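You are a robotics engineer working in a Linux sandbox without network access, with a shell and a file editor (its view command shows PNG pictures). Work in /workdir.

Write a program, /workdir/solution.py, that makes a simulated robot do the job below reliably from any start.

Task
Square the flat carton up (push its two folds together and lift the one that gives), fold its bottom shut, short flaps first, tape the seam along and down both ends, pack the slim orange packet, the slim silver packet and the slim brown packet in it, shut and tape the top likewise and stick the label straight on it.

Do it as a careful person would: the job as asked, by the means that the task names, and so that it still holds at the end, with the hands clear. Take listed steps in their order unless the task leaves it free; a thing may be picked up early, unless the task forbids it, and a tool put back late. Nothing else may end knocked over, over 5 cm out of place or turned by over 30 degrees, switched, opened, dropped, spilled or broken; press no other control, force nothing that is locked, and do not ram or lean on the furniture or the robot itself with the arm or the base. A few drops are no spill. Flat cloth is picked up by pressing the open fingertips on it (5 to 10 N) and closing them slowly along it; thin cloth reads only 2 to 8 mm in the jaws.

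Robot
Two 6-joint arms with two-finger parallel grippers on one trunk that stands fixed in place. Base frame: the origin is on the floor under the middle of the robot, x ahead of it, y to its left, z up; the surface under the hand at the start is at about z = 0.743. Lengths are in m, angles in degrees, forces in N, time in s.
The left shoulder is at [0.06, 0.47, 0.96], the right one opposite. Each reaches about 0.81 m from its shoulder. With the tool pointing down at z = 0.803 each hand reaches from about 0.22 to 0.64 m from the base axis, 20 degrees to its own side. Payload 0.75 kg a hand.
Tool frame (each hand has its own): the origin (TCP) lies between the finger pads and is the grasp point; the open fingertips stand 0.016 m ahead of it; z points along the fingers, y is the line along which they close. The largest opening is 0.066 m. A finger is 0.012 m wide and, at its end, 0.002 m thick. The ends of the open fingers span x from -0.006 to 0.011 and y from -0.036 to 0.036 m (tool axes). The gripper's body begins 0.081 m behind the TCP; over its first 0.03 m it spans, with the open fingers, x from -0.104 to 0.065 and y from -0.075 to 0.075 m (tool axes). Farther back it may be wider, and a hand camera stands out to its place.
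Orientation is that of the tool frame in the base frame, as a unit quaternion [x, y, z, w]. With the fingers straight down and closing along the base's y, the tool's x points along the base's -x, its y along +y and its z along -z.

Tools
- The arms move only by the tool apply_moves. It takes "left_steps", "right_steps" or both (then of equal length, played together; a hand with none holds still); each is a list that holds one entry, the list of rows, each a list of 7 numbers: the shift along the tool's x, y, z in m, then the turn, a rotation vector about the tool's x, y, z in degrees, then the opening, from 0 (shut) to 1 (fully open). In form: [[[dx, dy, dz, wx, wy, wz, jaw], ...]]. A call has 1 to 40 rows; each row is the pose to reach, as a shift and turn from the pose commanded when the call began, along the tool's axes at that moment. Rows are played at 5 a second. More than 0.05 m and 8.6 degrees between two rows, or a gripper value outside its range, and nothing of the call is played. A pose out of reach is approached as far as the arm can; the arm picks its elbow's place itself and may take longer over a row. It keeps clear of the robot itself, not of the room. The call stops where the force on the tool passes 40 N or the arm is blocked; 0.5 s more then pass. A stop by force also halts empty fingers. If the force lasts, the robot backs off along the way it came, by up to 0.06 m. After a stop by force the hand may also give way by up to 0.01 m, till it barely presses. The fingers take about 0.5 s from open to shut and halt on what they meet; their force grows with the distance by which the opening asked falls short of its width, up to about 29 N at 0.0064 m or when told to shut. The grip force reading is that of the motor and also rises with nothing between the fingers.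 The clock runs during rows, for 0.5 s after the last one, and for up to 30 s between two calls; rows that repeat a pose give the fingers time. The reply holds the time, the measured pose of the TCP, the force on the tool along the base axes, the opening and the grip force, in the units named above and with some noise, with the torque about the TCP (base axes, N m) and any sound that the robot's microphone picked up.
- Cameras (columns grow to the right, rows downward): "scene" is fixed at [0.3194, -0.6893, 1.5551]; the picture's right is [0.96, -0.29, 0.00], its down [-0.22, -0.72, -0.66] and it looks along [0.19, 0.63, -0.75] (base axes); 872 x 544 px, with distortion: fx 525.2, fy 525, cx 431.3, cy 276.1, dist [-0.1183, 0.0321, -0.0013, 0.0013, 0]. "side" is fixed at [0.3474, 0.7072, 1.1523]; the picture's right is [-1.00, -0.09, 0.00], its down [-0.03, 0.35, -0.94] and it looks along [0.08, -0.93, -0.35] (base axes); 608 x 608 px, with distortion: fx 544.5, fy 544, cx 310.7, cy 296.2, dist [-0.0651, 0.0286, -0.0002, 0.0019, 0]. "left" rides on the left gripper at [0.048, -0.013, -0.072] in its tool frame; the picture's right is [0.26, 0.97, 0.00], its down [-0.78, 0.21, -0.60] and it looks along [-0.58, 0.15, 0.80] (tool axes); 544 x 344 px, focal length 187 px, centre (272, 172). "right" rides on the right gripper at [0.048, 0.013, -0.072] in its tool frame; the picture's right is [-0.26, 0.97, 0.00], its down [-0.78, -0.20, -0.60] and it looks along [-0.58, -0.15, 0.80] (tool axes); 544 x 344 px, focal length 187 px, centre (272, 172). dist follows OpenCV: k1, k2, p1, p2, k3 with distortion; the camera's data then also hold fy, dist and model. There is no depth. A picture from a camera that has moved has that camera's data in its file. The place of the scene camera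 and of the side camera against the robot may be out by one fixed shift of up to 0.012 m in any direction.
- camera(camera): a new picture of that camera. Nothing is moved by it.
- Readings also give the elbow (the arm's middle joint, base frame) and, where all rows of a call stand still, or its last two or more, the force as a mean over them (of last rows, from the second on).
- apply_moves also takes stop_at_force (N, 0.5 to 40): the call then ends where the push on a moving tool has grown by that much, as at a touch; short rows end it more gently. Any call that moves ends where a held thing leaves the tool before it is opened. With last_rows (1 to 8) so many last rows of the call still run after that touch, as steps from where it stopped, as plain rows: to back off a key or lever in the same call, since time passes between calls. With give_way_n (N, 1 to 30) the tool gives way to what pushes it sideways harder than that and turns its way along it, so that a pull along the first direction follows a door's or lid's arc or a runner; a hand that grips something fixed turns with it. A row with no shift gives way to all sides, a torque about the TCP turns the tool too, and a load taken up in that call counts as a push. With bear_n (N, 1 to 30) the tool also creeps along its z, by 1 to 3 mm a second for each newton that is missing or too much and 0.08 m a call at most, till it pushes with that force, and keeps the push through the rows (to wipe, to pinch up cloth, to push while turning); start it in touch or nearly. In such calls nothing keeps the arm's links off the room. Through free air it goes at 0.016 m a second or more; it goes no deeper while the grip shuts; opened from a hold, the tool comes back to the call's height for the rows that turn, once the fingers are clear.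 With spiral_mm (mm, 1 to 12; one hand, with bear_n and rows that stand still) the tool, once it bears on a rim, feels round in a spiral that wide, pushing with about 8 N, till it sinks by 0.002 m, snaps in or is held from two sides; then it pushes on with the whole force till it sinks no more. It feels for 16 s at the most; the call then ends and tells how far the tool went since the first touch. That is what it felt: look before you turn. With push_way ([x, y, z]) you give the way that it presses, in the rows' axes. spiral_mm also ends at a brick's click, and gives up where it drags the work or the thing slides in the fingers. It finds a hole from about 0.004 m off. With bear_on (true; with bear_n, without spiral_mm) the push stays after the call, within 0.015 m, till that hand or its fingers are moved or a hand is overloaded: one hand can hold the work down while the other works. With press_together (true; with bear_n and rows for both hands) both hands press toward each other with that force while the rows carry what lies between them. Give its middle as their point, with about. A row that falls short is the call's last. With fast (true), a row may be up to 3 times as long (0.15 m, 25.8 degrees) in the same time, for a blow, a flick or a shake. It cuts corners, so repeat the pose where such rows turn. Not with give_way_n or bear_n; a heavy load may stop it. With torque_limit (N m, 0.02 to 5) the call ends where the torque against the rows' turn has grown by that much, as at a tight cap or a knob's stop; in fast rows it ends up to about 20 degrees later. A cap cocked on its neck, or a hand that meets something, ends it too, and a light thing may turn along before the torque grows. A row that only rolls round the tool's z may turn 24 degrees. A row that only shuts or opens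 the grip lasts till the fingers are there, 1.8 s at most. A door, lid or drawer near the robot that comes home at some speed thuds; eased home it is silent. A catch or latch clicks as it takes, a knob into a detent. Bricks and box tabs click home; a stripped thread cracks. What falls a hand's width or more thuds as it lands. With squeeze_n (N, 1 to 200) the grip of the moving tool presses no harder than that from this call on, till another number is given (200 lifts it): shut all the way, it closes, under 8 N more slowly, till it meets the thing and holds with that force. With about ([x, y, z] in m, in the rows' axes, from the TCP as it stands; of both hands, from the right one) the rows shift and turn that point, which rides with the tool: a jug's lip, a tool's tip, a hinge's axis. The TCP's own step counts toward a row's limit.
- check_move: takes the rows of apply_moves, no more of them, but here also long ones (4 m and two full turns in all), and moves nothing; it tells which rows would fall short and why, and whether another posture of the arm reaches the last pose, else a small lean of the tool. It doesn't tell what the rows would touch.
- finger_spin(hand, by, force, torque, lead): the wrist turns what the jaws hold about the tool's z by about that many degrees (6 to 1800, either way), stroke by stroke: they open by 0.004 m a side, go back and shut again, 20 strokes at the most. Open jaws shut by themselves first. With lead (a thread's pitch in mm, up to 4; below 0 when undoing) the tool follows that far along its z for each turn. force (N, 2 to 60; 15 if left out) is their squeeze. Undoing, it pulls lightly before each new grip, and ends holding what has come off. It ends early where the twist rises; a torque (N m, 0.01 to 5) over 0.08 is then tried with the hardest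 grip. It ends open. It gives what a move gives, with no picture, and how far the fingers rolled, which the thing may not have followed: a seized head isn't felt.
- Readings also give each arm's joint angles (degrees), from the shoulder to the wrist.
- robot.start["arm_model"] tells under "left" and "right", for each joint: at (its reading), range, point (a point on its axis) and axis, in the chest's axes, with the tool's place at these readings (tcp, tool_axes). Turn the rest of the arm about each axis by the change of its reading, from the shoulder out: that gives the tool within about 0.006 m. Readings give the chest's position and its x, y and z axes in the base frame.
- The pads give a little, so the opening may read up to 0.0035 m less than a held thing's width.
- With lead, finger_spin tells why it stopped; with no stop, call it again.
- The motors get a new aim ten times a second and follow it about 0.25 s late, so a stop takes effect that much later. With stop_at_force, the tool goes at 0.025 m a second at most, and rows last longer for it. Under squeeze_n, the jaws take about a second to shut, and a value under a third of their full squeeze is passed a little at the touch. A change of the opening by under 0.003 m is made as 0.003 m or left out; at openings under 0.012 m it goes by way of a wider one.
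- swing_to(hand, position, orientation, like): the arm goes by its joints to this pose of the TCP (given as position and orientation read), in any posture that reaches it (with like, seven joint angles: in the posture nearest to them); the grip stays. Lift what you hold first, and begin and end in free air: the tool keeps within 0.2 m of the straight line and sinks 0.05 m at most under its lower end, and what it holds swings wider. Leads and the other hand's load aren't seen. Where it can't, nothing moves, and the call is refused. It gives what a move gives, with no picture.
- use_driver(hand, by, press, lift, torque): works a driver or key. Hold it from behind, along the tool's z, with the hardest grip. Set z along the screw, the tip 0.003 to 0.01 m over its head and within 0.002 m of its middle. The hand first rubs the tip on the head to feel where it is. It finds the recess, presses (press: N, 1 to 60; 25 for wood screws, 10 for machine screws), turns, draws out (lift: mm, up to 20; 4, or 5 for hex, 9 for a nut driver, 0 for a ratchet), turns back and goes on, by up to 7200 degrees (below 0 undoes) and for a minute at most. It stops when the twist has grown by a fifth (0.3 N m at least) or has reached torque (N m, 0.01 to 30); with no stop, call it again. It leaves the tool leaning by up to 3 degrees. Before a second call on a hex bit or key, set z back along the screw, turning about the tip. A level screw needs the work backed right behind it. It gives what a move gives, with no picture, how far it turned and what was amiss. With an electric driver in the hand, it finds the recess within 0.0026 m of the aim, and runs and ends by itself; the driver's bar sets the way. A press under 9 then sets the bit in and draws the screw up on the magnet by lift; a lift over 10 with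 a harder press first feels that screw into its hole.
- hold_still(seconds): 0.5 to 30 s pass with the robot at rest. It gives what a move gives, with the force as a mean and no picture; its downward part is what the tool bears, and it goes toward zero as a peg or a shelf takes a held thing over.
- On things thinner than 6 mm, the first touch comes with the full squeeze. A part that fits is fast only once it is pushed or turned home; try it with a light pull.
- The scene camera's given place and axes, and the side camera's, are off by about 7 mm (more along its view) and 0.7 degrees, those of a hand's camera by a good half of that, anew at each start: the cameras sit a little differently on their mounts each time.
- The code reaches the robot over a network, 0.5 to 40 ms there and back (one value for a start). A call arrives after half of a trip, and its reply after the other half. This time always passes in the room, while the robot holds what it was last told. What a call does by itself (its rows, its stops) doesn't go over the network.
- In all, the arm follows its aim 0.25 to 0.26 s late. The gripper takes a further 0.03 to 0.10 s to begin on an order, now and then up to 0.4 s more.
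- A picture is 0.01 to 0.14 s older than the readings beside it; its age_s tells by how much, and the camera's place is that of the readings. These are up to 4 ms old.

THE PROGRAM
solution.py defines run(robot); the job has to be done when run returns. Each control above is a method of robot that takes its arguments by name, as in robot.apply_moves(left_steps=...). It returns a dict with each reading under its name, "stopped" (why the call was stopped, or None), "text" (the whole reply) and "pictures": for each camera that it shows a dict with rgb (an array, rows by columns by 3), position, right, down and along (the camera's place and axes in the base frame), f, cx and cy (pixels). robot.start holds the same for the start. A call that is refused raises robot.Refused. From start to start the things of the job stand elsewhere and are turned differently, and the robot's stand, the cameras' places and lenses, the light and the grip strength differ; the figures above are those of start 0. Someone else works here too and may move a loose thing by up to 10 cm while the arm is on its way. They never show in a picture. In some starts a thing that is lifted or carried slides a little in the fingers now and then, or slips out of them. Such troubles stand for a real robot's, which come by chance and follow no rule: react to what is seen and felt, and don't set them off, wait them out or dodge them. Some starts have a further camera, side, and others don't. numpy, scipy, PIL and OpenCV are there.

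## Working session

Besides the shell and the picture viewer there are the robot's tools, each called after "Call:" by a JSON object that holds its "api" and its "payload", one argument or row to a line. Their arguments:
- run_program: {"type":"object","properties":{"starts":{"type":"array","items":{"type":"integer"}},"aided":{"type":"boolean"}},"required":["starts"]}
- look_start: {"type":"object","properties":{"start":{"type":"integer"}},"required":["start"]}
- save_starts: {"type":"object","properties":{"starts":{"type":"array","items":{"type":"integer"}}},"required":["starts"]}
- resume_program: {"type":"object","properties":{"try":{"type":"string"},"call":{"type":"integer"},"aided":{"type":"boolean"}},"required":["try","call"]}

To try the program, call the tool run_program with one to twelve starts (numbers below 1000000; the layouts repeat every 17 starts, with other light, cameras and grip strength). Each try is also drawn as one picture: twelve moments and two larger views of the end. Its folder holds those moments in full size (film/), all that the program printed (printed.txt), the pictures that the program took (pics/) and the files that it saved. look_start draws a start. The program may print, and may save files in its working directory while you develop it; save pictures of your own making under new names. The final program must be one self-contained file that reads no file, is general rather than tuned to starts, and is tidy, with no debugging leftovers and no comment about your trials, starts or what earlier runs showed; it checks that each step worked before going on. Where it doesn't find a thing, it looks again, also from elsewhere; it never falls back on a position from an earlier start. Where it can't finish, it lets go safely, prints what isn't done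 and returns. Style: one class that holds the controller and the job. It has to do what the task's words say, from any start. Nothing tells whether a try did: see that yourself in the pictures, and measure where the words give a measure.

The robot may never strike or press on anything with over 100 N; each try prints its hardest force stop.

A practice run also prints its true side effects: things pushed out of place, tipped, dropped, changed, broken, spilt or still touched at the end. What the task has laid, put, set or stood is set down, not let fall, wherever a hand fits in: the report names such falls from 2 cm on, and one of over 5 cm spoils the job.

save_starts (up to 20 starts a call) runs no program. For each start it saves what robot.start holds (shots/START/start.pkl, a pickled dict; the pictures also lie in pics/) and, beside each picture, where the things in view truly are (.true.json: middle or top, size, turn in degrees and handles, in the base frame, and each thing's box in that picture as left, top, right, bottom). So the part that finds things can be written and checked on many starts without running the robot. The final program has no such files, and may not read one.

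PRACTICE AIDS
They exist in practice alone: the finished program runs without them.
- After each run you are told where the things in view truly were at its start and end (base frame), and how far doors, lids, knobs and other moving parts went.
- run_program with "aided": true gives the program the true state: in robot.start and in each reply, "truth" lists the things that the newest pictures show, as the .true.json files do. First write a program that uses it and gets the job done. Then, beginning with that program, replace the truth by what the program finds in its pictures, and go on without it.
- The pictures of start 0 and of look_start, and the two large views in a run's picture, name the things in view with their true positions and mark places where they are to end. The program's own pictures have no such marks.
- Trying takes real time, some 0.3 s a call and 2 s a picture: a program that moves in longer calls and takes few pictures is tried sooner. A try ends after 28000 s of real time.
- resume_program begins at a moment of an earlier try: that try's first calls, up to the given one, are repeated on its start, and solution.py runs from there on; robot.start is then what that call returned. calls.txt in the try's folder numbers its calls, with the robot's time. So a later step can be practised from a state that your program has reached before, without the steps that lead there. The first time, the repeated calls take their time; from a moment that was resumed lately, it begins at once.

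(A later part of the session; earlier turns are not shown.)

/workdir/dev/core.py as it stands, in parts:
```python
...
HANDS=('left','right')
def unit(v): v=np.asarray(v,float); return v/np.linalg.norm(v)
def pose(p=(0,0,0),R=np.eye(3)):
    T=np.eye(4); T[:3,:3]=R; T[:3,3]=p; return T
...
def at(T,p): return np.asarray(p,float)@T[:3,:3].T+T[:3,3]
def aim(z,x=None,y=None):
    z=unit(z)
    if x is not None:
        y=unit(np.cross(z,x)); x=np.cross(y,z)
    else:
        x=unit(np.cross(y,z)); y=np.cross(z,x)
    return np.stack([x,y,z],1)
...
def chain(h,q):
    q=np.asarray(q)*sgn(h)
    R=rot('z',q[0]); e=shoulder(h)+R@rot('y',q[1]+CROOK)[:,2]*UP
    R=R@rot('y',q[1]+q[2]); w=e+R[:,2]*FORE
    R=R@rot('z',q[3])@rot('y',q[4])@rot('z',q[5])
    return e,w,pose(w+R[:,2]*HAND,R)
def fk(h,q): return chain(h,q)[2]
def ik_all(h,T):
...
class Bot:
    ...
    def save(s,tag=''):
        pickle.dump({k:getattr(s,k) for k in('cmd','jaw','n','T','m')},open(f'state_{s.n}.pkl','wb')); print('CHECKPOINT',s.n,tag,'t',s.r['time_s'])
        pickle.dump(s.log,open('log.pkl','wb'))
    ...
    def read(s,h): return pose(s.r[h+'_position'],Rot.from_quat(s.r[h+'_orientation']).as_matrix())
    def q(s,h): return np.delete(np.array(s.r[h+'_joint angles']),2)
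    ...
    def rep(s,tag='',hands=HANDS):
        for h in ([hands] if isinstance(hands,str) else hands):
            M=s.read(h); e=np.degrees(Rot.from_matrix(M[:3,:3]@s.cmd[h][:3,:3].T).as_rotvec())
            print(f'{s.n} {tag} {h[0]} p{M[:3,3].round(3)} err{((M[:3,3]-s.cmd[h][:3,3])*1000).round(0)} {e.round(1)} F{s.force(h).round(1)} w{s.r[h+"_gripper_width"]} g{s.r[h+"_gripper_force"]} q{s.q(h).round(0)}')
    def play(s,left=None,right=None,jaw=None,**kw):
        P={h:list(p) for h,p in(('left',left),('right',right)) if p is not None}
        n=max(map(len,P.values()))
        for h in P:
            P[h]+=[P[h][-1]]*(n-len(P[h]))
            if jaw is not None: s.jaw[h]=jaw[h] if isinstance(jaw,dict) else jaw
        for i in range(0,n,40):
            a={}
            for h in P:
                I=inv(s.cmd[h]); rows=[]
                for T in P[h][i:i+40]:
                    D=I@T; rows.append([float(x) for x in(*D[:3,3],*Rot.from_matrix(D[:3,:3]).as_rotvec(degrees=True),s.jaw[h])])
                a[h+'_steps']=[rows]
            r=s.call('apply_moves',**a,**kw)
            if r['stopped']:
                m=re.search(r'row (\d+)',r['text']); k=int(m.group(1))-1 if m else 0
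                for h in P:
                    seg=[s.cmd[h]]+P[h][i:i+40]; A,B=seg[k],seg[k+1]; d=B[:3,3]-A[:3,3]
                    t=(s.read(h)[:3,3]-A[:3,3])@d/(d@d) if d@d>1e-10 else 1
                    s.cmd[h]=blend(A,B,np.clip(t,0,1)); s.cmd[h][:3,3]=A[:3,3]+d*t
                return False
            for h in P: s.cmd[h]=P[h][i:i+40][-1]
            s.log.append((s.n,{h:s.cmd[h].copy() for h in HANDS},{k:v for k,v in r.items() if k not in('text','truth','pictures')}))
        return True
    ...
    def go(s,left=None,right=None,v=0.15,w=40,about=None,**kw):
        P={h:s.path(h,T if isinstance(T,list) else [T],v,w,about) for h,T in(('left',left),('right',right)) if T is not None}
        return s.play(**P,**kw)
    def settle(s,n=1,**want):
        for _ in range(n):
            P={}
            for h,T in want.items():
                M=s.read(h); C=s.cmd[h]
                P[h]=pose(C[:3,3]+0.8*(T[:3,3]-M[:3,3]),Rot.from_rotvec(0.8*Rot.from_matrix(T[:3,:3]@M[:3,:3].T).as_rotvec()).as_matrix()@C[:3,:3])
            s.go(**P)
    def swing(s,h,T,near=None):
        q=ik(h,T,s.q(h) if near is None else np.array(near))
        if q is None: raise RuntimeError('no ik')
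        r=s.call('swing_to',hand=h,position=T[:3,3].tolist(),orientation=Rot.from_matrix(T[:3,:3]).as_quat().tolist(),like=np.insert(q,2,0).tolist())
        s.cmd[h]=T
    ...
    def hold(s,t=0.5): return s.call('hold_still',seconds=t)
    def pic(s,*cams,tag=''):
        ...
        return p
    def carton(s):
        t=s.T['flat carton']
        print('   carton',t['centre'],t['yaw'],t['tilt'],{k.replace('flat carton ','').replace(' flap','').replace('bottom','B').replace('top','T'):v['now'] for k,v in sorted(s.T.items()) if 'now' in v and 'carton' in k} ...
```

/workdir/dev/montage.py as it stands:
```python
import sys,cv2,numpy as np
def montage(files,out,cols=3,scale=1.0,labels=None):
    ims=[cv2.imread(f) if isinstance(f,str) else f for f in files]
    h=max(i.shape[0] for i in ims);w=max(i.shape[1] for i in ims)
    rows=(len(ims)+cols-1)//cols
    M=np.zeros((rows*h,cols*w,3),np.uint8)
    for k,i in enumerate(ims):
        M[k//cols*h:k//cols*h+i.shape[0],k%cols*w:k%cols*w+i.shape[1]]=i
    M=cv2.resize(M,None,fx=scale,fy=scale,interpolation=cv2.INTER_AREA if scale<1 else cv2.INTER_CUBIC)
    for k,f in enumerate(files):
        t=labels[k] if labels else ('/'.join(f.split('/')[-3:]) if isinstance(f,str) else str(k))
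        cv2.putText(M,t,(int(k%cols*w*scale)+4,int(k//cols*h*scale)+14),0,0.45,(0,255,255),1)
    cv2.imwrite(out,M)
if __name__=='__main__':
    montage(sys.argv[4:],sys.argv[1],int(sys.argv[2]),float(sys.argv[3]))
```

View /workdir/v/a.png

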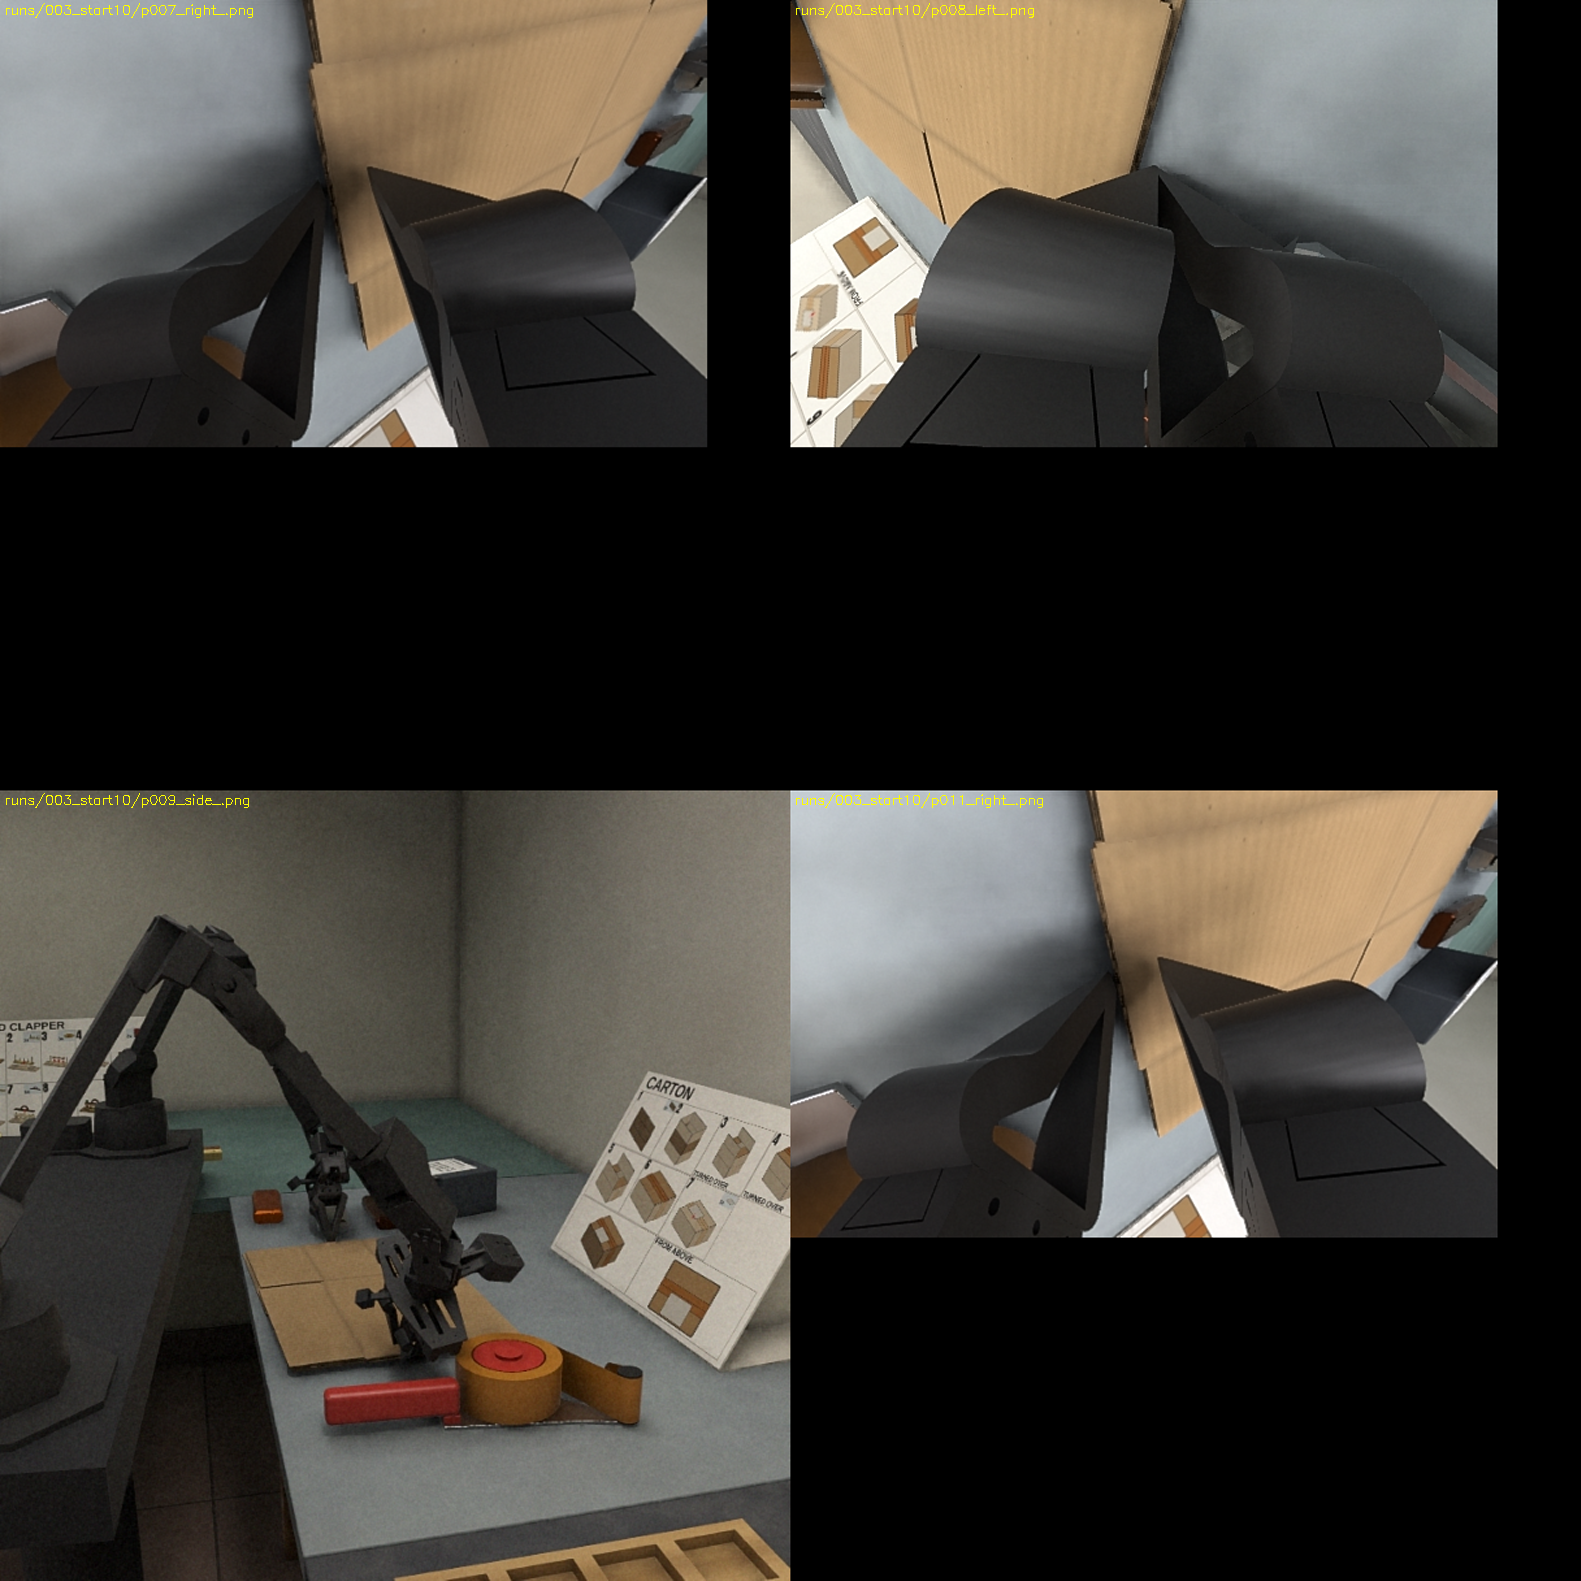

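```bash
cd /workdir; cat > dev/exp.py <<'E'
from core import *
def run(robot):
    b=Bot(robot); T=b.T
    c=np.array(T['flat carton']['centre']); z0=T['flat carton']['foot_top_z'][0]
    u=np.array(T['flat carton back wall']['pivot'])-c; u[2]=0; u=unit(u); Z=np.array([0,0,1.]); v=np.cross(Z,u); c[2]=z0
    b.m.update(c=c,u=u,v=v,z0=z0)
    def tip(a,z,lean,bv=0):
        d=-Z*np.cos(np.radians(lean))-u*np.sin(np.radians(lean))
        return pose(c+u*a+v*bv+Z*z-d*0.016,aim(d,x=-v))
    b.swing('right',tip(0.30,0.10,10)); b.swing('left',tip(-0.135,0.10,-35))
    b.go(left=tip(-0.128,0.03,-35),right=tip(0.305,0.04,10),jaw={'left':0,'right':0.0}); b.rep()
    L=tip(-0.126,0.012,-35); R=tip(0.305,0.012,10)
    b.go(left=L,right=R); b.settle(left=L,right=R); b.rep()
    offL=b.cmd['left'][:3,3]-L[:3,3]; offR=b.cmd['right'][:3,3]-R[:3,3]
    b.go(left=pose(offL)@tip(-0.126,-0.002,-35),right=pose(offR)@tip(0.305,0.002,10),v=0.03); b.rep()
    b.save()
    def arc(a,r=0.170):
        lean=10+a*0.4
        return pose(offR)@tip(0.12+r*np.cos(np.radians(a)),0.002+min(a,8)*0.001+r*np.sin(np.radians(a)),lean)
    b.go(right=arc(0,0.145),v=0.03); b.rep('push'); b.pic('right'); b.carton()
    for a0,a1 in((0,21),(21,51),(51,81),(81,96)):
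        b.go(right=[arc(a,0.145) for a in np.arange(a0+3,a1+1,3)],v=0.06); b.rep(a1); b.pic('scene','right'); b.carton()
    b.pic('left','side'); b.save()
    b.go(right=[arc(a,0.155) for a in np.arange(92,50,-3)]+[arc(50,0.22)],v=0.06); b.rep(); b.pic('scene'); b.carton()
    b.hold(5); b.pic('scene'); b.carton(); b.save()
E
```

```text
(no output)
```

Call:
{"api": "run_program", "payload": {
  "starts": [10],
  "aided": true
}}

```text
start 10: the program ran to its end; ended at 26 s after 26 calls; force stops 0; side effects: parcel right is still touched; parcel left is still touched; parcel packet is still touched; picture: runs/004_start10/film.png
truly, at the start (base frame, m): flat carton middle [0.413, 0.0, 0.746], turned -82.0 degrees; slim orange packet middle [0.299, 0.311, 0.756], turned 91.0 degrees; flat carton inside top [0.369, -0.006, 0.833], turned -82.0 degrees; slim silver packet middle [0.405, 0.243, 0.756], turned -92.0 degrees; slim brown packet middle [0.491, 0.248, 0.756], turned -85.0 degrees; label middle [0.588, 0.278, 0.82], turned -69.0 degrees; flat carton left bottom flap middle [0.319, 0.022, 0.753], turned to 0.0 degrees (shut 90.0, open 0.0); flat carton front bottom flap middle [0.32, -0.013, 0.746], turned to 0.0 degrees (shut 90.0, open 0.0); flat carton left wall middle [0.408, 0.035, 0.753], turned to 2.0 degrees (shut 90.0, open 0.0); flat carton back bottom flap middle [0.344, -0.181, 0.756], turned to 0.0 degrees (shut 90.0, open 0.0); flat carton back wall middle [0.437, -0.168, 0.756], turned to 178.0 degrees (shut 90.0, open 0.0); flat carton left top flap middle [0.497, 0.047, 0.753], turned to 0.0 degrees (shut 90.0, open 0.0); flat carton front top flap middle [0.506, 0.013, 0.746], turned to 0.0 degrees (shut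 90.0, open 0.0); flat carton right bottom flap middle [0.352, -0.215, 0.749], turned to -0.0 degrees (shut 90.0, open 0.0); flat carton right wall middle [0.441, -0.203, 0.749], turned to 2.0 degrees (shut 90.0, open 0.0); flat carton back top flap middle [0.529, -0.155, 0.756], turned to 0.0 degrees (shut 90.0, open 0.0)
truly, at the end (base frame, m): flat carton middle [0.457, 0.05, 0.791], turned -68.0 degrees; slim orange packet middle [0.299, 0.311, 0.756], turned 91.0 degrees; flat carton inside top [0.404, 0.064, 0.872], turned -68.0 degrees; slim silver packet middle [0.411, 0.263, 0.756], turned -89.0 degrees; slim brown packet middle [0.487, 0.26, 0.756], turned -84.0 degrees; label middle [0.588, 0.278, 0.82], turned -69.0 degrees; flat carton left wall middle [0.444, 0.083, 0.785], turned to 2.1 degrees (shut 90.0, open 0.0); flat carton right wall middle [0.528, -0.125, 0.871], turned to 2.1 degrees (shut 90.0, open 0.0); flat carton left top flap middle [0.528, 0.116, 0.785], turned to 0.0 degrees (shut 90.0, open 0.0); flat carton right bottom flap middle [0.445, -0.159, 0.871], turned to -0.0 degrees (shut 90.0, open 0.0); flat carton left bottom flap middle [0.361, 0.049, 0.785], turned to 0.0 degrees (shut 90.0, open 0.0); flat carton back wall middle [0.515, -0.092, 0.865], turned to 177.9 degrees (shut 90.0, open 0.0); flat carton right top flap middle [0.611, -0.091, 0.871], turned to -0.0 degrees (shut 90.0, open 0.0); flat carton front top flap middle [0.544, 0.085, 0.791], turned to 0.0 degrees (shut 90.0, open 0.0); flat carton back bottom flap middle [0.428, -0.127, 0.865], turned to 0.0 degrees (shut 90.0, open 0.0); flat carton front bottom flap middle [0.37, 0.015, 0.791], turned to 0.0 degrees (shut 90.0, open 0.0)
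truly, parts that move: flat carton left bottom flap turns from 90 (shut) to 0 (open) degrees: 0 at the start, 0 to 0 on the way, 0 at the end; flat carton front bottom flap turns from 90 (shut) to 0 (open) degrees: 0 at the start, 0 to 0 on the way, 0 at the end; flat carton left wall turns from 90 (shut) to 0 (open) degrees: 2 at the start, 2 to 2.1 on the way, 2.1 at the end; flat carton back bottom flap turns from 90 (shut) to 0 (open) degrees: 0 at the start, 0 to 0 on the way, 0 at the end; flat carton back wall turns from 90 (shut) to 0 (open) degrees: 178 at the start, 177.9 to 178 on the way, 177.9 at the end; flat carton left top flap turns from 90 (shut) to 0 (open) degrees: 0 at the start, 0 to 0 on the way, 0 at the end; flat carton front top flap turns from 90 (shut) to 0 (open) degrees: 0 at the start, 0 to 0 on the way, 0 at the end; flat carton right bottom flap turns from 90 (shut) to 0 (open) degrees: -0 at the start, -0 to -0 on the way, -0 at the end
```

```bash
cd /workdir; cat > dev/last.sh <<'E'
ls -d /workdir/runs/* | tail -${1:-1} | head -1
E
chmod +x dev/last.sh; R=$(dev/last.sh); cat $R/out.txt | sed "s/'//g" | cut -c1-220; python3 dev/montage.py v/a.png 3 0.7 $R/p0*right*png $R/p0*scene*png
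```

```text
3  l p[0.392 0.14  0.785] err[-2.  4. -4.] [0.7 0.6 0.1] F[-0.6 -0.1  0.2] w0.0 g25.5 q[ 34.  31. 112.  64.  28. -13.]
3  r p[ 0.453 -0.303  0.798] err[-2.  2. -2.] [-0.4  0.4  0.2] F[0.9 0.  1.7] w0.0 g26.0 q[ 18.  29. 103.  13.  48.   2.]
5  l p[0.393 0.136 0.767] err[-5.  7. -7.] [1.  1.1 0.2] F[-2.6  1.9  1.5] w0.0 g25.8 q[ 35.  34. 111.  69.  26. -19.]
5  r p[ 0.455 -0.304  0.77 ] err[-3.  2. -4.] [-0.3  0.3  0.2] F[1.2 0.1 1.1] w0.0 g25.4 q[ 18.  32. 103.  14.  44.  -0.]
6  l p[0.393 0.135 0.756] err[-5.  6. -5.] [0.7 0.9 0.3] F[-4.4  4.1  5.3] w0.0 g25.2 q[ 35.  36. 111.  71.  26. -20.]
6  r p[ 0.453 -0.306  0.763] err[-5.  0. -1.] [-0.3  0.7  0.2] F[-2.7 -1.7  6.7] w0.0 g25.6 q[ 18.  33. 103.  14.  43.  -0.]
CHECKPOINT 6  t 7.4
7 push l p[0.394 0.135 0.756] err[-4.  6. -5.] [0.7 0.8 0. ] F[-3.4  4.2  4.6] w0.0 g25.3 q[ 35.  36. 110.  70.  26. -20.]
7 push r p[ 0.455 -0.293  0.763] err[  3. -27.  -2.] [-1.   1.  -1.7] F[ -6.4 -12.8  14.1] w0.0 g25.6 q[ 20.  34. 101.  13.  44.   4.]
   carton [0.411, 0.006, 0.746] -81.0 0 {back B: 0.0, back T: 0.0, back wall: 178.0, front B: 0.0, front T: 0.0, left B: 0.0, left T: 0.0, left wall: 2.0, right B: -0.0, right wall: 2.0}
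9 21 l p[0.397 0.139 0.756] err[-0. 10. -5.] [0.7 0.7 0.5] F[-4.   9.7  9.1] w0.0 g25.8 q[ 34.  36. 110.  70.  26. -20.]
9 21 r p[ 0.454 -0.284  0.807] err[  3. -25. -17.] [-2.3  1.5 -1.9] F[  3.8 -10.   -1. ] w0.0 g25.5 q[ 18.  29. 101.  22.  50.  -2.]
   carton [0.413, 0.011, 0.759] -82.0 6 {back B: 0.0, back T: 0.0, back wall: 178.0, front B: 0.0, front T: 0.0, left B: 0.0, left T: 0.0, left wall: 2.0, right B: -0.0, right wall: 2.0}
12 51 l p[0.404 0.145 0.755] err[ 6. 16. -5.] [0.9 0.5 1.3] F[-5.2 15.  14. ] w0.0 g25.6 q[ 33.  36. 110.  70.  26. -20.]
12 51 r p[ 0.46  -0.267  0.865] err[ 14. -48. -18.] [-3.4  1.2 -4.1] F[  2.1 -19.8   3. ] w0.0 g25.3 q[ 15.  24. 100.  33.  56.  -7.]
   carton [0.419, 0.021, 0.775] -82.0 14 {back B: 0.0, back T: 0.0, back wall: 178.0, front B: 0.0, front T: 0.0, left B: 0.0, left T: 0.0, left wall: 2.0, right B: -0.0, right wall: 2.0}
   >> 15 stops so far: 1
   >> 15 stopped in row 7 (right hand): the arm was blocked; the commanded pose is now the measured one
15 81 l p[0.405 0.149 0.756] err[ 7. 20. -5.] [1.2 0.4 1.2] F[-2.2  2.   5.9] w0.0 g25.8 q[ 33.  35. 110.  69.  27. -19.]
15 81 r p[ 0.471 -0.259  0.883] err[20.  1.  5.] [-6.  -0.4 -5.9] F[ 2.6 -0.6 -0.8] w0.0 g25.6 q[14. 24. 98. 38. 57. -8.]
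   carton [0.423, 0.025, 0.78] -81.0 16 {back B: 0.0, back T: 0.0, back wall: 178.0, front B: 0.0, front T: 0.0, left B: 0.0, left T: 0.0, left wall: 2.0, right B: -0.0, right wall: 2.0}
   >> 18 stops so far: 2
   >> 18 stopped in row 10 (right hand): the arm was blocked; the commanded pose is now the measured one
18 96 l p[0.413 0.16  0.756] err[15. 31. -5.] [1.7 0.5 1.9] F[-2.7  2.5  5.8] w0.0 g25.7 q[ 31.  35. 110.  67.  27. -19.]
18 96 r p[ 0.507 -0.24   0.898] err[58.  4. 15.] [ -8.7  -1.5 -13.2] F[ 3.5  1.4 -1. ] w0.0 g25.7 q[15. 26. 92. 39. 55. -1.]
   carton [0.439, 0.039, 0.784] -76.0 18 {back B: 0.0, back T: 0.0, back wall: 178.0, front B: 0.0, front T: 0.0, left B: 0.0, left T: 0.0, left wall: 2.0, right B: -0.0, right wall: 2.0}
CHECKPOINT 22  t 18.1
   >> 23 stops so far: 3
   >> 23 stopped in row 11 (right hand): the arm was blocked; the commanded pose is now the measured one
23  l p[0.416 0.165 0.756] err[18. 36. -5.] [1.7 0.3 2.1] F[-2.3  3.   5.4] w0.0 g25.6 q[ 30.  35. 111.  67.  27. -19.]
23  r p[ 0.559 -0.216  0.921] err[113.   5.  31.] [-10.6  -3.3 -20.7] F[ 3.7  1.8 -0.5] w0.0 g25.7 q[17. 31. 80. 38. 53. 10.]
   carton [0.457, 0.05, 0.791] -68.0 22 {back B: 0.0, back T: 0.0, back wall: 177.9, front B: 0.0, front T: 0.0, left B: 0.0, left T: 0.0, left wall: 2.1, right B: -0.0, right T: -0.0, right wall: 2.1}
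   >> 25 stops so far: 3
   carton [0.457, 0.05, 0.791] -68.0 22 {back B: 0.0, back T: 0.0, back wall: 177.9, front B: 0.0, front T: 0.0, left B: 0.0, left T: 0.0, left wall: 2.1, right B: -0.0, right T: -0.0, right wall: 2.1}
CHECKPOINT 26  t 26.3
```

View /workdir/v/a.png

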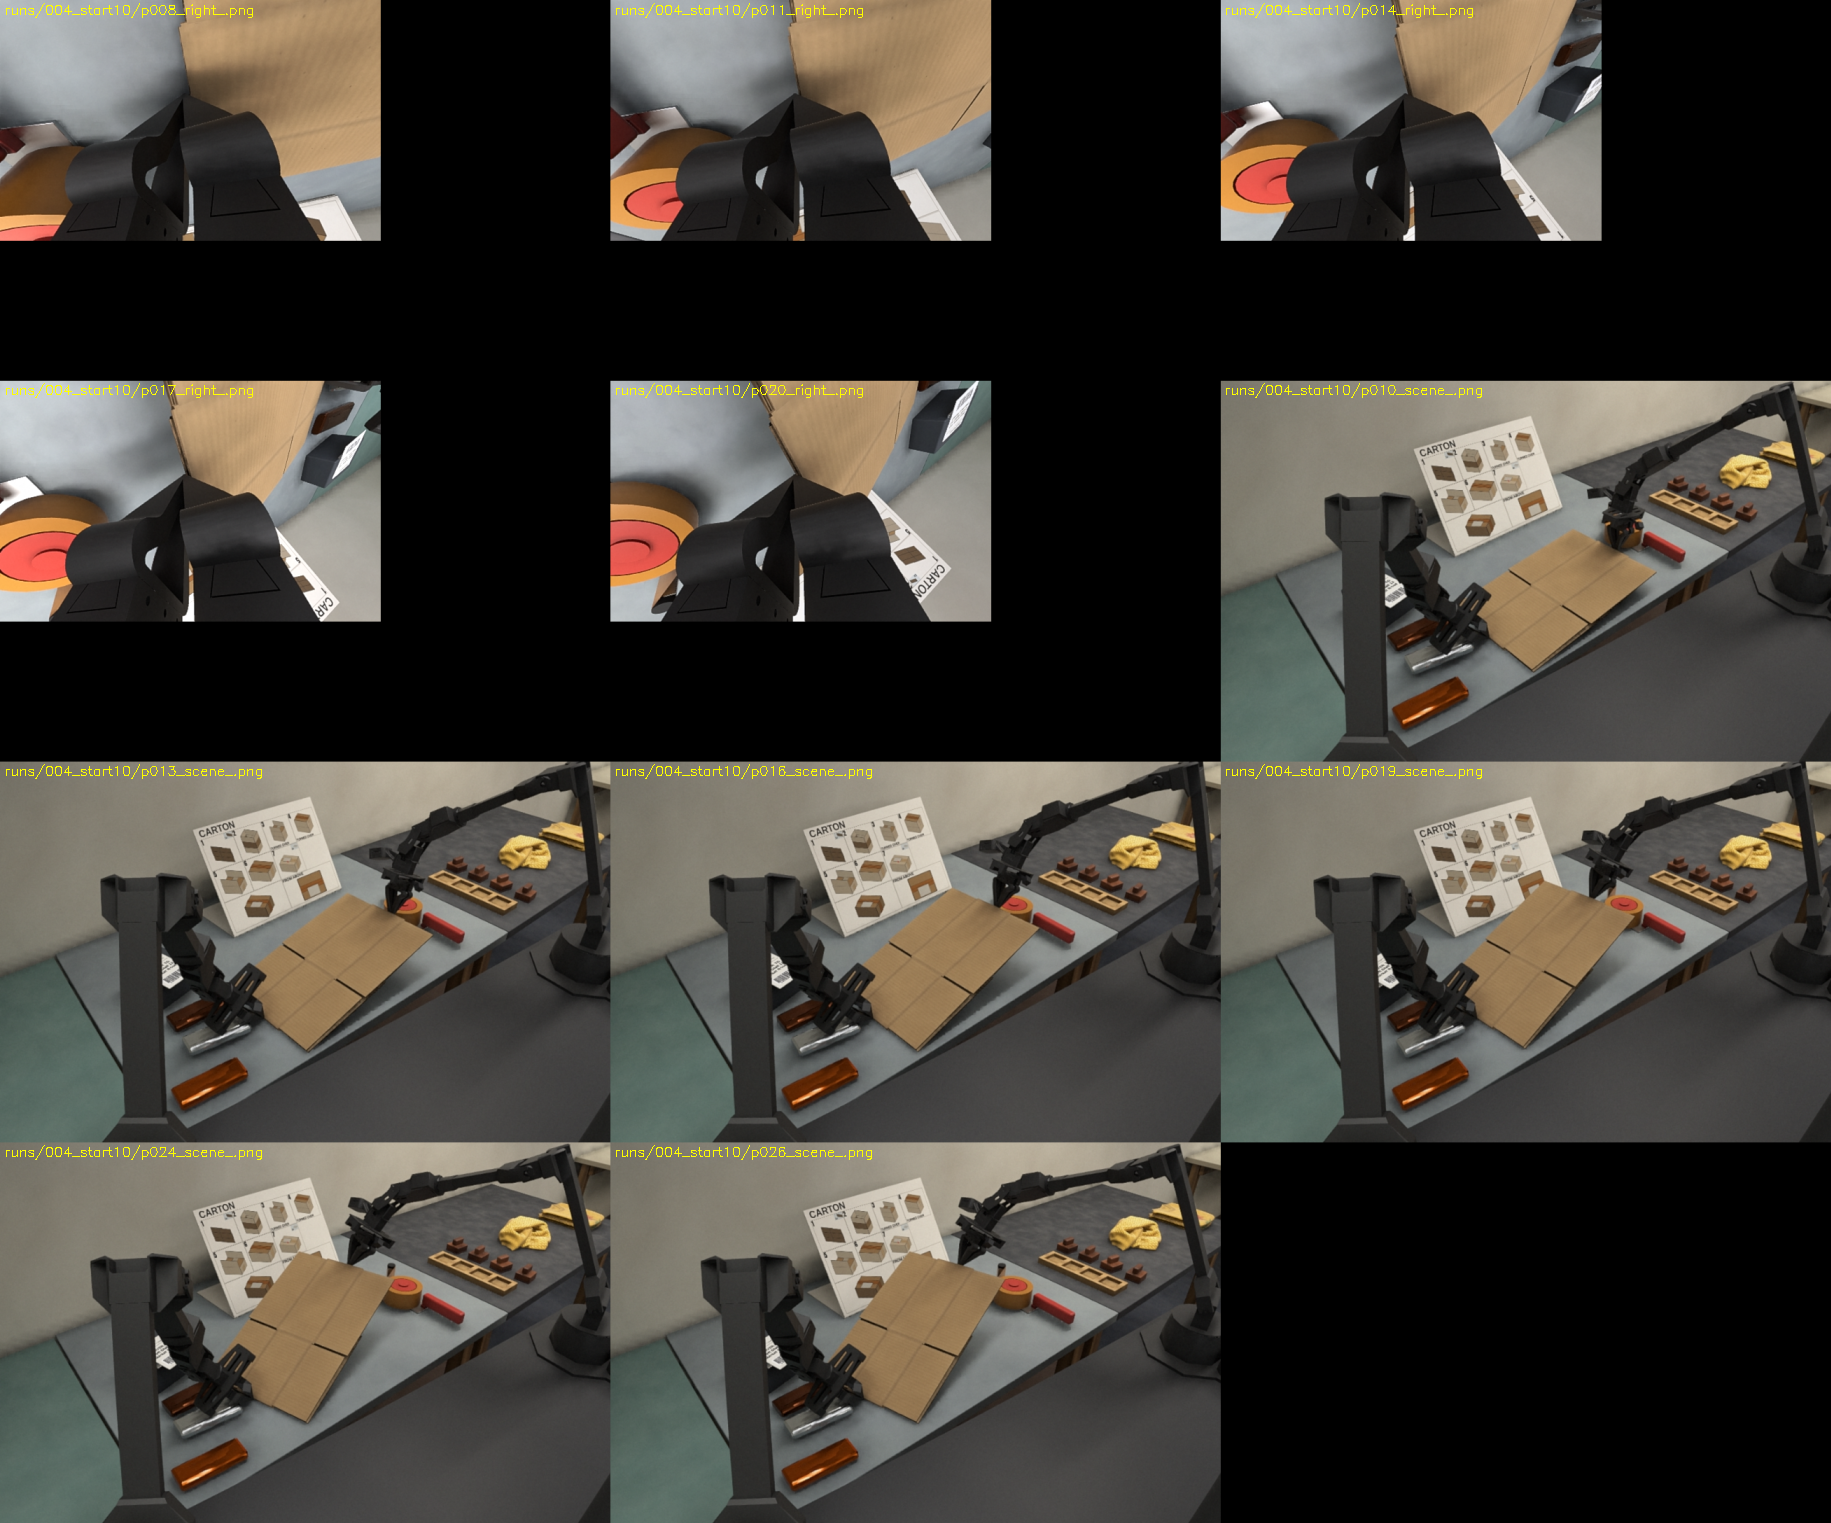

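```bash
cd /workdir; python3 - <<'E'
import re
s=open('dev/core.py').read()
s=s.replace("""                return False
""","""                if 'is now the measured one' in r['text']:
                    for h in HANDS: s.cmd[h]=s.read(h)
                return False
""")
s=s[:s.index('    def carton(s):')]+'''    def carton(s):
        t=s.T['flat carton']
        print('   carton',t['centre'],t['yaw'],t['tilt'],' '.join(''.join(w[0] for w in k.split()[2:4])+'=%g'%v['now'] for k,v in sorted(s.T.items()) if 'now' in v and 'carton' in k and abs(v['now'])>0.05))
'''
open('dev/core.py','w').write(s)
E
cat > dev/exp.py <<'E'
from core import *
def run(robot):
    b=Bot(robot,'/workdir/runs/004_start10/state_6.pkl'); u,v=b.m['u'],b.m['v']; Z=np.array([0,0,1.])
    b.pic('scene')
    b.go(right=pose(-u*0.03+Z*0.002)@b.cmd['right'],left=pose(u*0.005)@b.cmd['left'],v=0.03); b.rep(); b.carton()
    b.go(right=pose(-u*0.01+Z*0.03)@b.cmd['right'],left=pose(u*0.005+Z*0.004)@b.cmd['left'],v=0.03); b.rep(); b.carton()
    for k in range(14):
        ok=b.go(right=pose(-u*0.005+Z*0.002)@b.cmd['right'],left=pose(u*0.003+Z*0.001)@b.cmd['left'],v=0.03); b.rep(); b.carton()
        if not ok: break
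    b.pic('scene'); b.carton()
    b.save()
E
```

```text
(no output)
```

Call:
{"api": "resume_program", "payload": {
  "try": "runs/004_start10",
  "call": 6,
  "aided": true
}}

```text
start 10: the program ran to its end; ended at 17 s after 12 calls; force stops 0; side effects: parcel is still touched; picture: runs/005_start10/film.png
truly, at the start (base frame, m): flat carton middle [0.413, 0.0, 0.746], turned -82.0 degrees; slim orange packet middle [0.299, 0.311, 0.756], turned 91.0 degrees; flat carton inside top [0.369, -0.006, 0.833], turned -82.0 degrees; slim silver packet middle [0.405, 0.243, 0.756], turned -92.0 degrees; slim brown packet middle [0.491, 0.248, 0.756], turned -85.0 degrees; label middle [0.588, 0.278, 0.82], turned -69.0 degrees; flat carton left bottom flap middle [0.319, 0.022, 0.753], turned to 0.0 degrees (shut 90.0, open 0.0); flat carton front bottom flap middle [0.32, -0.013, 0.746], turned to 0.0 degrees (shut 90.0, open 0.0); flat carton left wall middle [0.408, 0.035, 0.753], turned to 2.0 degrees (shut 90.0, open 0.0); flat carton back bottom flap middle [0.344, -0.181, 0.756], turned to 0.0 degrees (shut 90.0, open 0.0); flat carton back wall middle [0.437, -0.168, 0.756], turned to 178.0 degrees (shut 90.0, open 0.0); flat carton left top flap middle [0.497, 0.047, 0.753], turned to 0.0 degrees (shut 90.0, open 0.0); flat carton front top flap middle [0.506, 0.013, 0.746], turned to 0.0 degrees (shut 90.0, open 0.0); flat carton right bottom flap middle [0.352, -0.215, 0.749], turned to -0.0 degrees (shut 90.0, open 0.0); flat carton right wall middle [0.441, -0.203, 0.749], turned to 2.0 degrees (shut 90.0, open 0.0); flat carton back top flap middle [0.529, -0.155, 0.756], turned to 0.0 degrees (shut 90.0, open 0.0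)
truly, at the end (base frame, m): flat carton middle [0.428, 0.004, 0.746], turned -81.0 degrees; slim orange packet middle [0.299, 0.311, 0.756], turned 91.0 degrees; flat carton inside top [0.384, -0.003, 0.833], turned -81.0 degrees; slim silver packet middle [0.405, 0.243, 0.756], turned -92.0 degrees; slim brown packet middle [0.491, 0.248, 0.756], turned -85.0 degrees; label middle [0.588, 0.278, 0.82], turned -69.0 degrees; flat carton left wall middle [0.423, 0.039, 0.753], turned to 2.0 degrees (shut 90.0, open 0.0); flat carton right wall middle [0.462, -0.198, 0.749], turned to 2.0 degrees (shut 90.0, open 0.0); flat carton right bottom flap middle [0.373, -0.213, 0.749], turned to -0.0 degrees (shut 90.0, open 0.0); flat carton left top flap middle [0.511, 0.053, 0.753], turned to 0.0 degrees (shut 90.0, open 0.0); flat carton back wall middle [0.456, -0.164, 0.756], turned to 178.0 degrees (shut 90.0, open 0.0); red tape gun middle [0.498, -0.405, 0.774], turned 2.0 degrees; flat carton left bottom flap middle [0.334, 0.024, 0.753], turned to 0.1 degrees (shut 90.0, open 0.0); flat carton back bottom flap middle [0.364, -0.179, 0.756], turned to 0.2 degrees (shut 90.0, open 0.0); flat carton front top flap middle [0.521, 0.019, 0.747], turned to 0.0 degrees (shut 90.0, open 0.0); flat carton front bottom flap middle [0.336, -0.011, 0.746], turned to 0.1 degrees (shut 90.0, open 0.0)
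truly, parts that move: flat carton left bottom flap turns from 90 (shut) to 0 (open) degrees: 0 at the start, 0 to 0.1 on the way, 0.1 at the end; flat carton front bottom flap turns from 90 (shut) to 0 (open) degrees: 0 at the start, 0 to 0.1 on the way, 0.1 at the end; flat carton left wall turns from 90 (shut) to 0 (open) degrees: 2 at the start, 2 to 11.4 on the way, 2 at the end; flat carton back bottom flap turns from 90 (shut) to 0 (open) degrees: 0 at the start, 0 to 0.2 on the way, 0.2 at the end; flat carton back wall turns from 90 (shut) to 0 (open) degrees: 178 at the start, 168.6 to 178 on the way, 178 at the end; flat carton left top flap turns from 90 (shut) to 0 (open) degrees: 0 at the start, 0 to 0 on the way, 0 at the end; flat carton front top flap turns from 90 (shut) to 0 (open) degrees: 0 at the start, 0 to 0 on the way, 0 at the end; flat carton right bottom flap turns from 90 (shut) to 0 (open) degrees: -0 at the start, -0 to -0 on the way, -0 at the end
```

```bash
cd /workdir; R=$(dev/last.sh); echo $R; cat $R/out.txt | sed "s/ w0.*//" | cut -c1-220; head -8 $R/calls.txt
```

```text
/workdir/runs/005_start10
8  l p[0.396 0.132 0.756] err[-2.  8. -5.] [0.5 0.8 0.2] F[-3.8  4.7  6.4]
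8  r p[ 0.454 -0.296  0.763] err[  0. -20.  -4.] [-0.9  0.8 -1.1] F[-5.8 -8.5 12.1]
   carton [0.412, 0.003, 0.746] -82.0 0 bw=178 lw=2 rw=2
9  l p[0.398 0.133 0.756] err[-1. 14. -9.] [1.1 1.  0.6] F[-3.3  9.   5. ]
9  r p[ 0.45  -0.295  0.777] err[ -3. -28. -19.] [-1.7  2.6 -2.1] F[ 1.  -8.1 -2.4]
   carton [0.412, 0.004, 0.75] -83.0 2 bw=178 lw=2 rw=2
10  l p[0.4   0.132 0.756] err[ -0.  16. -10.] [1.2 1.  0.8] F[-4.7 11.3  7. ]
10  r p[ 0.451 -0.294  0.778] err[ -1. -33. -20.] [-1.9  2.6 -2.4] F[  0.9 -10.8  -1.2]
   carton [0.414, 0.004, 0.751] -82.0 2 bw=178 lw=2 rw=2
11  l p[0.401 0.132 0.756] err[  0.  19. -10.] [1.6 1.  0.9] F[-4.7 13.1  5. ]
11  r p[ 0.453 -0.294  0.781] err[  2. -38. -20.] [-2.1  2.6 -2.9] F[  1.8 -12.8  -1.9]
   carton [0.415, 0.004, 0.751] -82.0 2 bw=178 lw=2 rw=2
12  l p[0.403 0.132 0.756] err[  2.  22. -12.] [1.7 1.  1. ] F[-6.4 14.6  7.7]
12  r p[ 0.454 -0.295  0.782] err[  4. -43. -20.] [-2.3  2.6 -3.4] F[  1.3 -14.8  -1.1]
   carton [0.417, 0.004, 0.752] -82.0 3 bw=178 lw=2 rw=2
13  l p[0.404 0.132 0.756] err[  3.  24. -12.] [1.8 1.1 1.4] F[-6.4 17.7  7.1]
13  r p[ 0.456 -0.295  0.783] err[  6. -48. -21.] [-2.5  2.6 -4. ] F[  2.  -17.1  -1.4]
   carton [0.418, 0.004, 0.752] -82.0 3 bw=178 lw=2 rw=2
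14  l p[0.407 0.132 0.756] err[  5.  27. -13.] [1.9 1.1 1.5] F[-7.7 18.   7.7]
14  r p[ 0.457 -0.295  0.785] err[  9. -53. -21.] [-2.7  2.6 -4.6] F[  2.1 -18.3  -1.5]
   carton [0.421, 0.004, 0.753] -82.0 3 bw=178 lw=2 rw=2
15  l p[0.408 0.131 0.756] err[  7.  30. -14.] [2.2 1.2 1.8] F[-6.9 19.9  7.9]
15  r p[ 0.459 -0.294  0.788] err[ 11. -57. -20.] [-2.8  2.4 -4.8] F[  2.2 -19.5  -0.1]
   carton [0.422, 0.003, 0.746] -82.0 0 bw=169.6 lw=10.4 rw=10.4
16  l p[0.41  0.131 0.756] err[  8.  33. -15.] [2.4 1.1 2. ] F[-7.3 22.7  7.5]
16  r p[ 0.461 -0.293  0.791] err[ 14. -61. -20.] [-3.1  2.3 -5.4] F[  1.9 -21.3   0.8]
   carton [0.424, 0.003, 0.746] -82.0 0 bw=168.6 lw=11.4 rw=11.4
   >> 17 stops so far: 1
   >> 17 stopped in row 1 (right hand): the arm was blocked; the commanded pose is now the measured one
17  l p[0.41  0.131 0.757] err[0. 0. 0.] [0. 0. 0.] F[ 0.7 -0.1 -0.4]
17  r p[ 0.464 -0.292  0.793] err[0. 0. 0.] [0. 0. 0.] F[ 0.3 -0.1 -0.4]
   carton [0.428, 0.004, 0.746] -81.0 0 bb=0.2 bw=178 fb=0.1 lb=0.1 lw=2 rw=2
   carton [0.428, 0.004, 0.746] -81.0 0 bb=0.2 bw=178 fb=0.1 lb=0.1 lw=2 rw=2
CHECKPOINT 18  t 17.2
1 1.8 s swing_to
2 3.6 s swing_to
3 4.7 s apply_moves
4 5.4 s apply_moves
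5 6.1 s apply_moves
6 7.4 s apply_moves
7 7.6 s camera
8 9.4 s apply_moves
```

```bash
cd /workdir; cat > dev/exp.py <<'E'
from core import *
def run(robot):
    b=Bot(robot); T=b.T; rng=np.random.default_rng(1)
    c=np.array(T['flat carton']['centre']); z0=T['flat carton']['foot_top_z'][0]
    u=np.array(T['flat carton back wall']['pivot'])-c; u[2]=0; u=unit(u); Z=np.array([0,0,1.]); v=np.cross(Z,u); c[2]=z0
    mid=c+u*0.085; D=aim(-Z,x=[-1,0,0])
    for h,o in(('left','right'),('right','left')):
        sg=1 if h=='left' else -1
        b.swing(o,pose([0.35,-0.5*sg,1.05],D))
        n=0
        while n<22:
            p=mid+u*rng.uniform(-0.25,0.25)+v*rng.uniform(-0.15,0.03)+Z*rng.uniform(0.15,0.36)
            R=Rot.random(random_state=rng).as_matrix()
            if R[2,2]>0.05: continue
            P=pose(p,R); cam=at(P,[0.048,0,-0.072]); al=R@np.array([-0.58,0.15*sg,0.8])
            if unit(mid-cam)@al<np.cos(np.radians(28)): continue
            if unit(mid-cam)@(R@np.array([-0.78,0.2*sg,-0.6]))>-0.15: continue
            qs=[q for q in ik_all(h,P) if q[4]>10 and abs(q[3])<135 and abs(q[5])<150 and q[4]<115 and q[2]>30 and q[2]<160]
            if not qs: continue
            e,w,_=chain(h,qs[0])
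            if w[2]<0.95 or w[0]>0.55 or at(P,[-0.1,0,-0.09])[0]>0.58 or at(P,[-0.1,0,-0.09])[2]<0.88: continue
            try: b.swing(h,P,qs[0])
            except robot.Refused as e: print('refused',e); continue
            n+=1; b.hold(0.5); b.log.append((b.n,{h:b.cmd[h].copy() for h in HANDS},{k:v for k,v in b.r.items() if k not in('text','truth','pictures')}))
            for k in range(3):
                dq=rng.uniform(-1,1,6)*[3,3,3,5,5,5]
                b.go(**{h:fk(h,qs[0]+dq)})
            b.pic(h)
    b.save()
E
```

```text
(no output)
```

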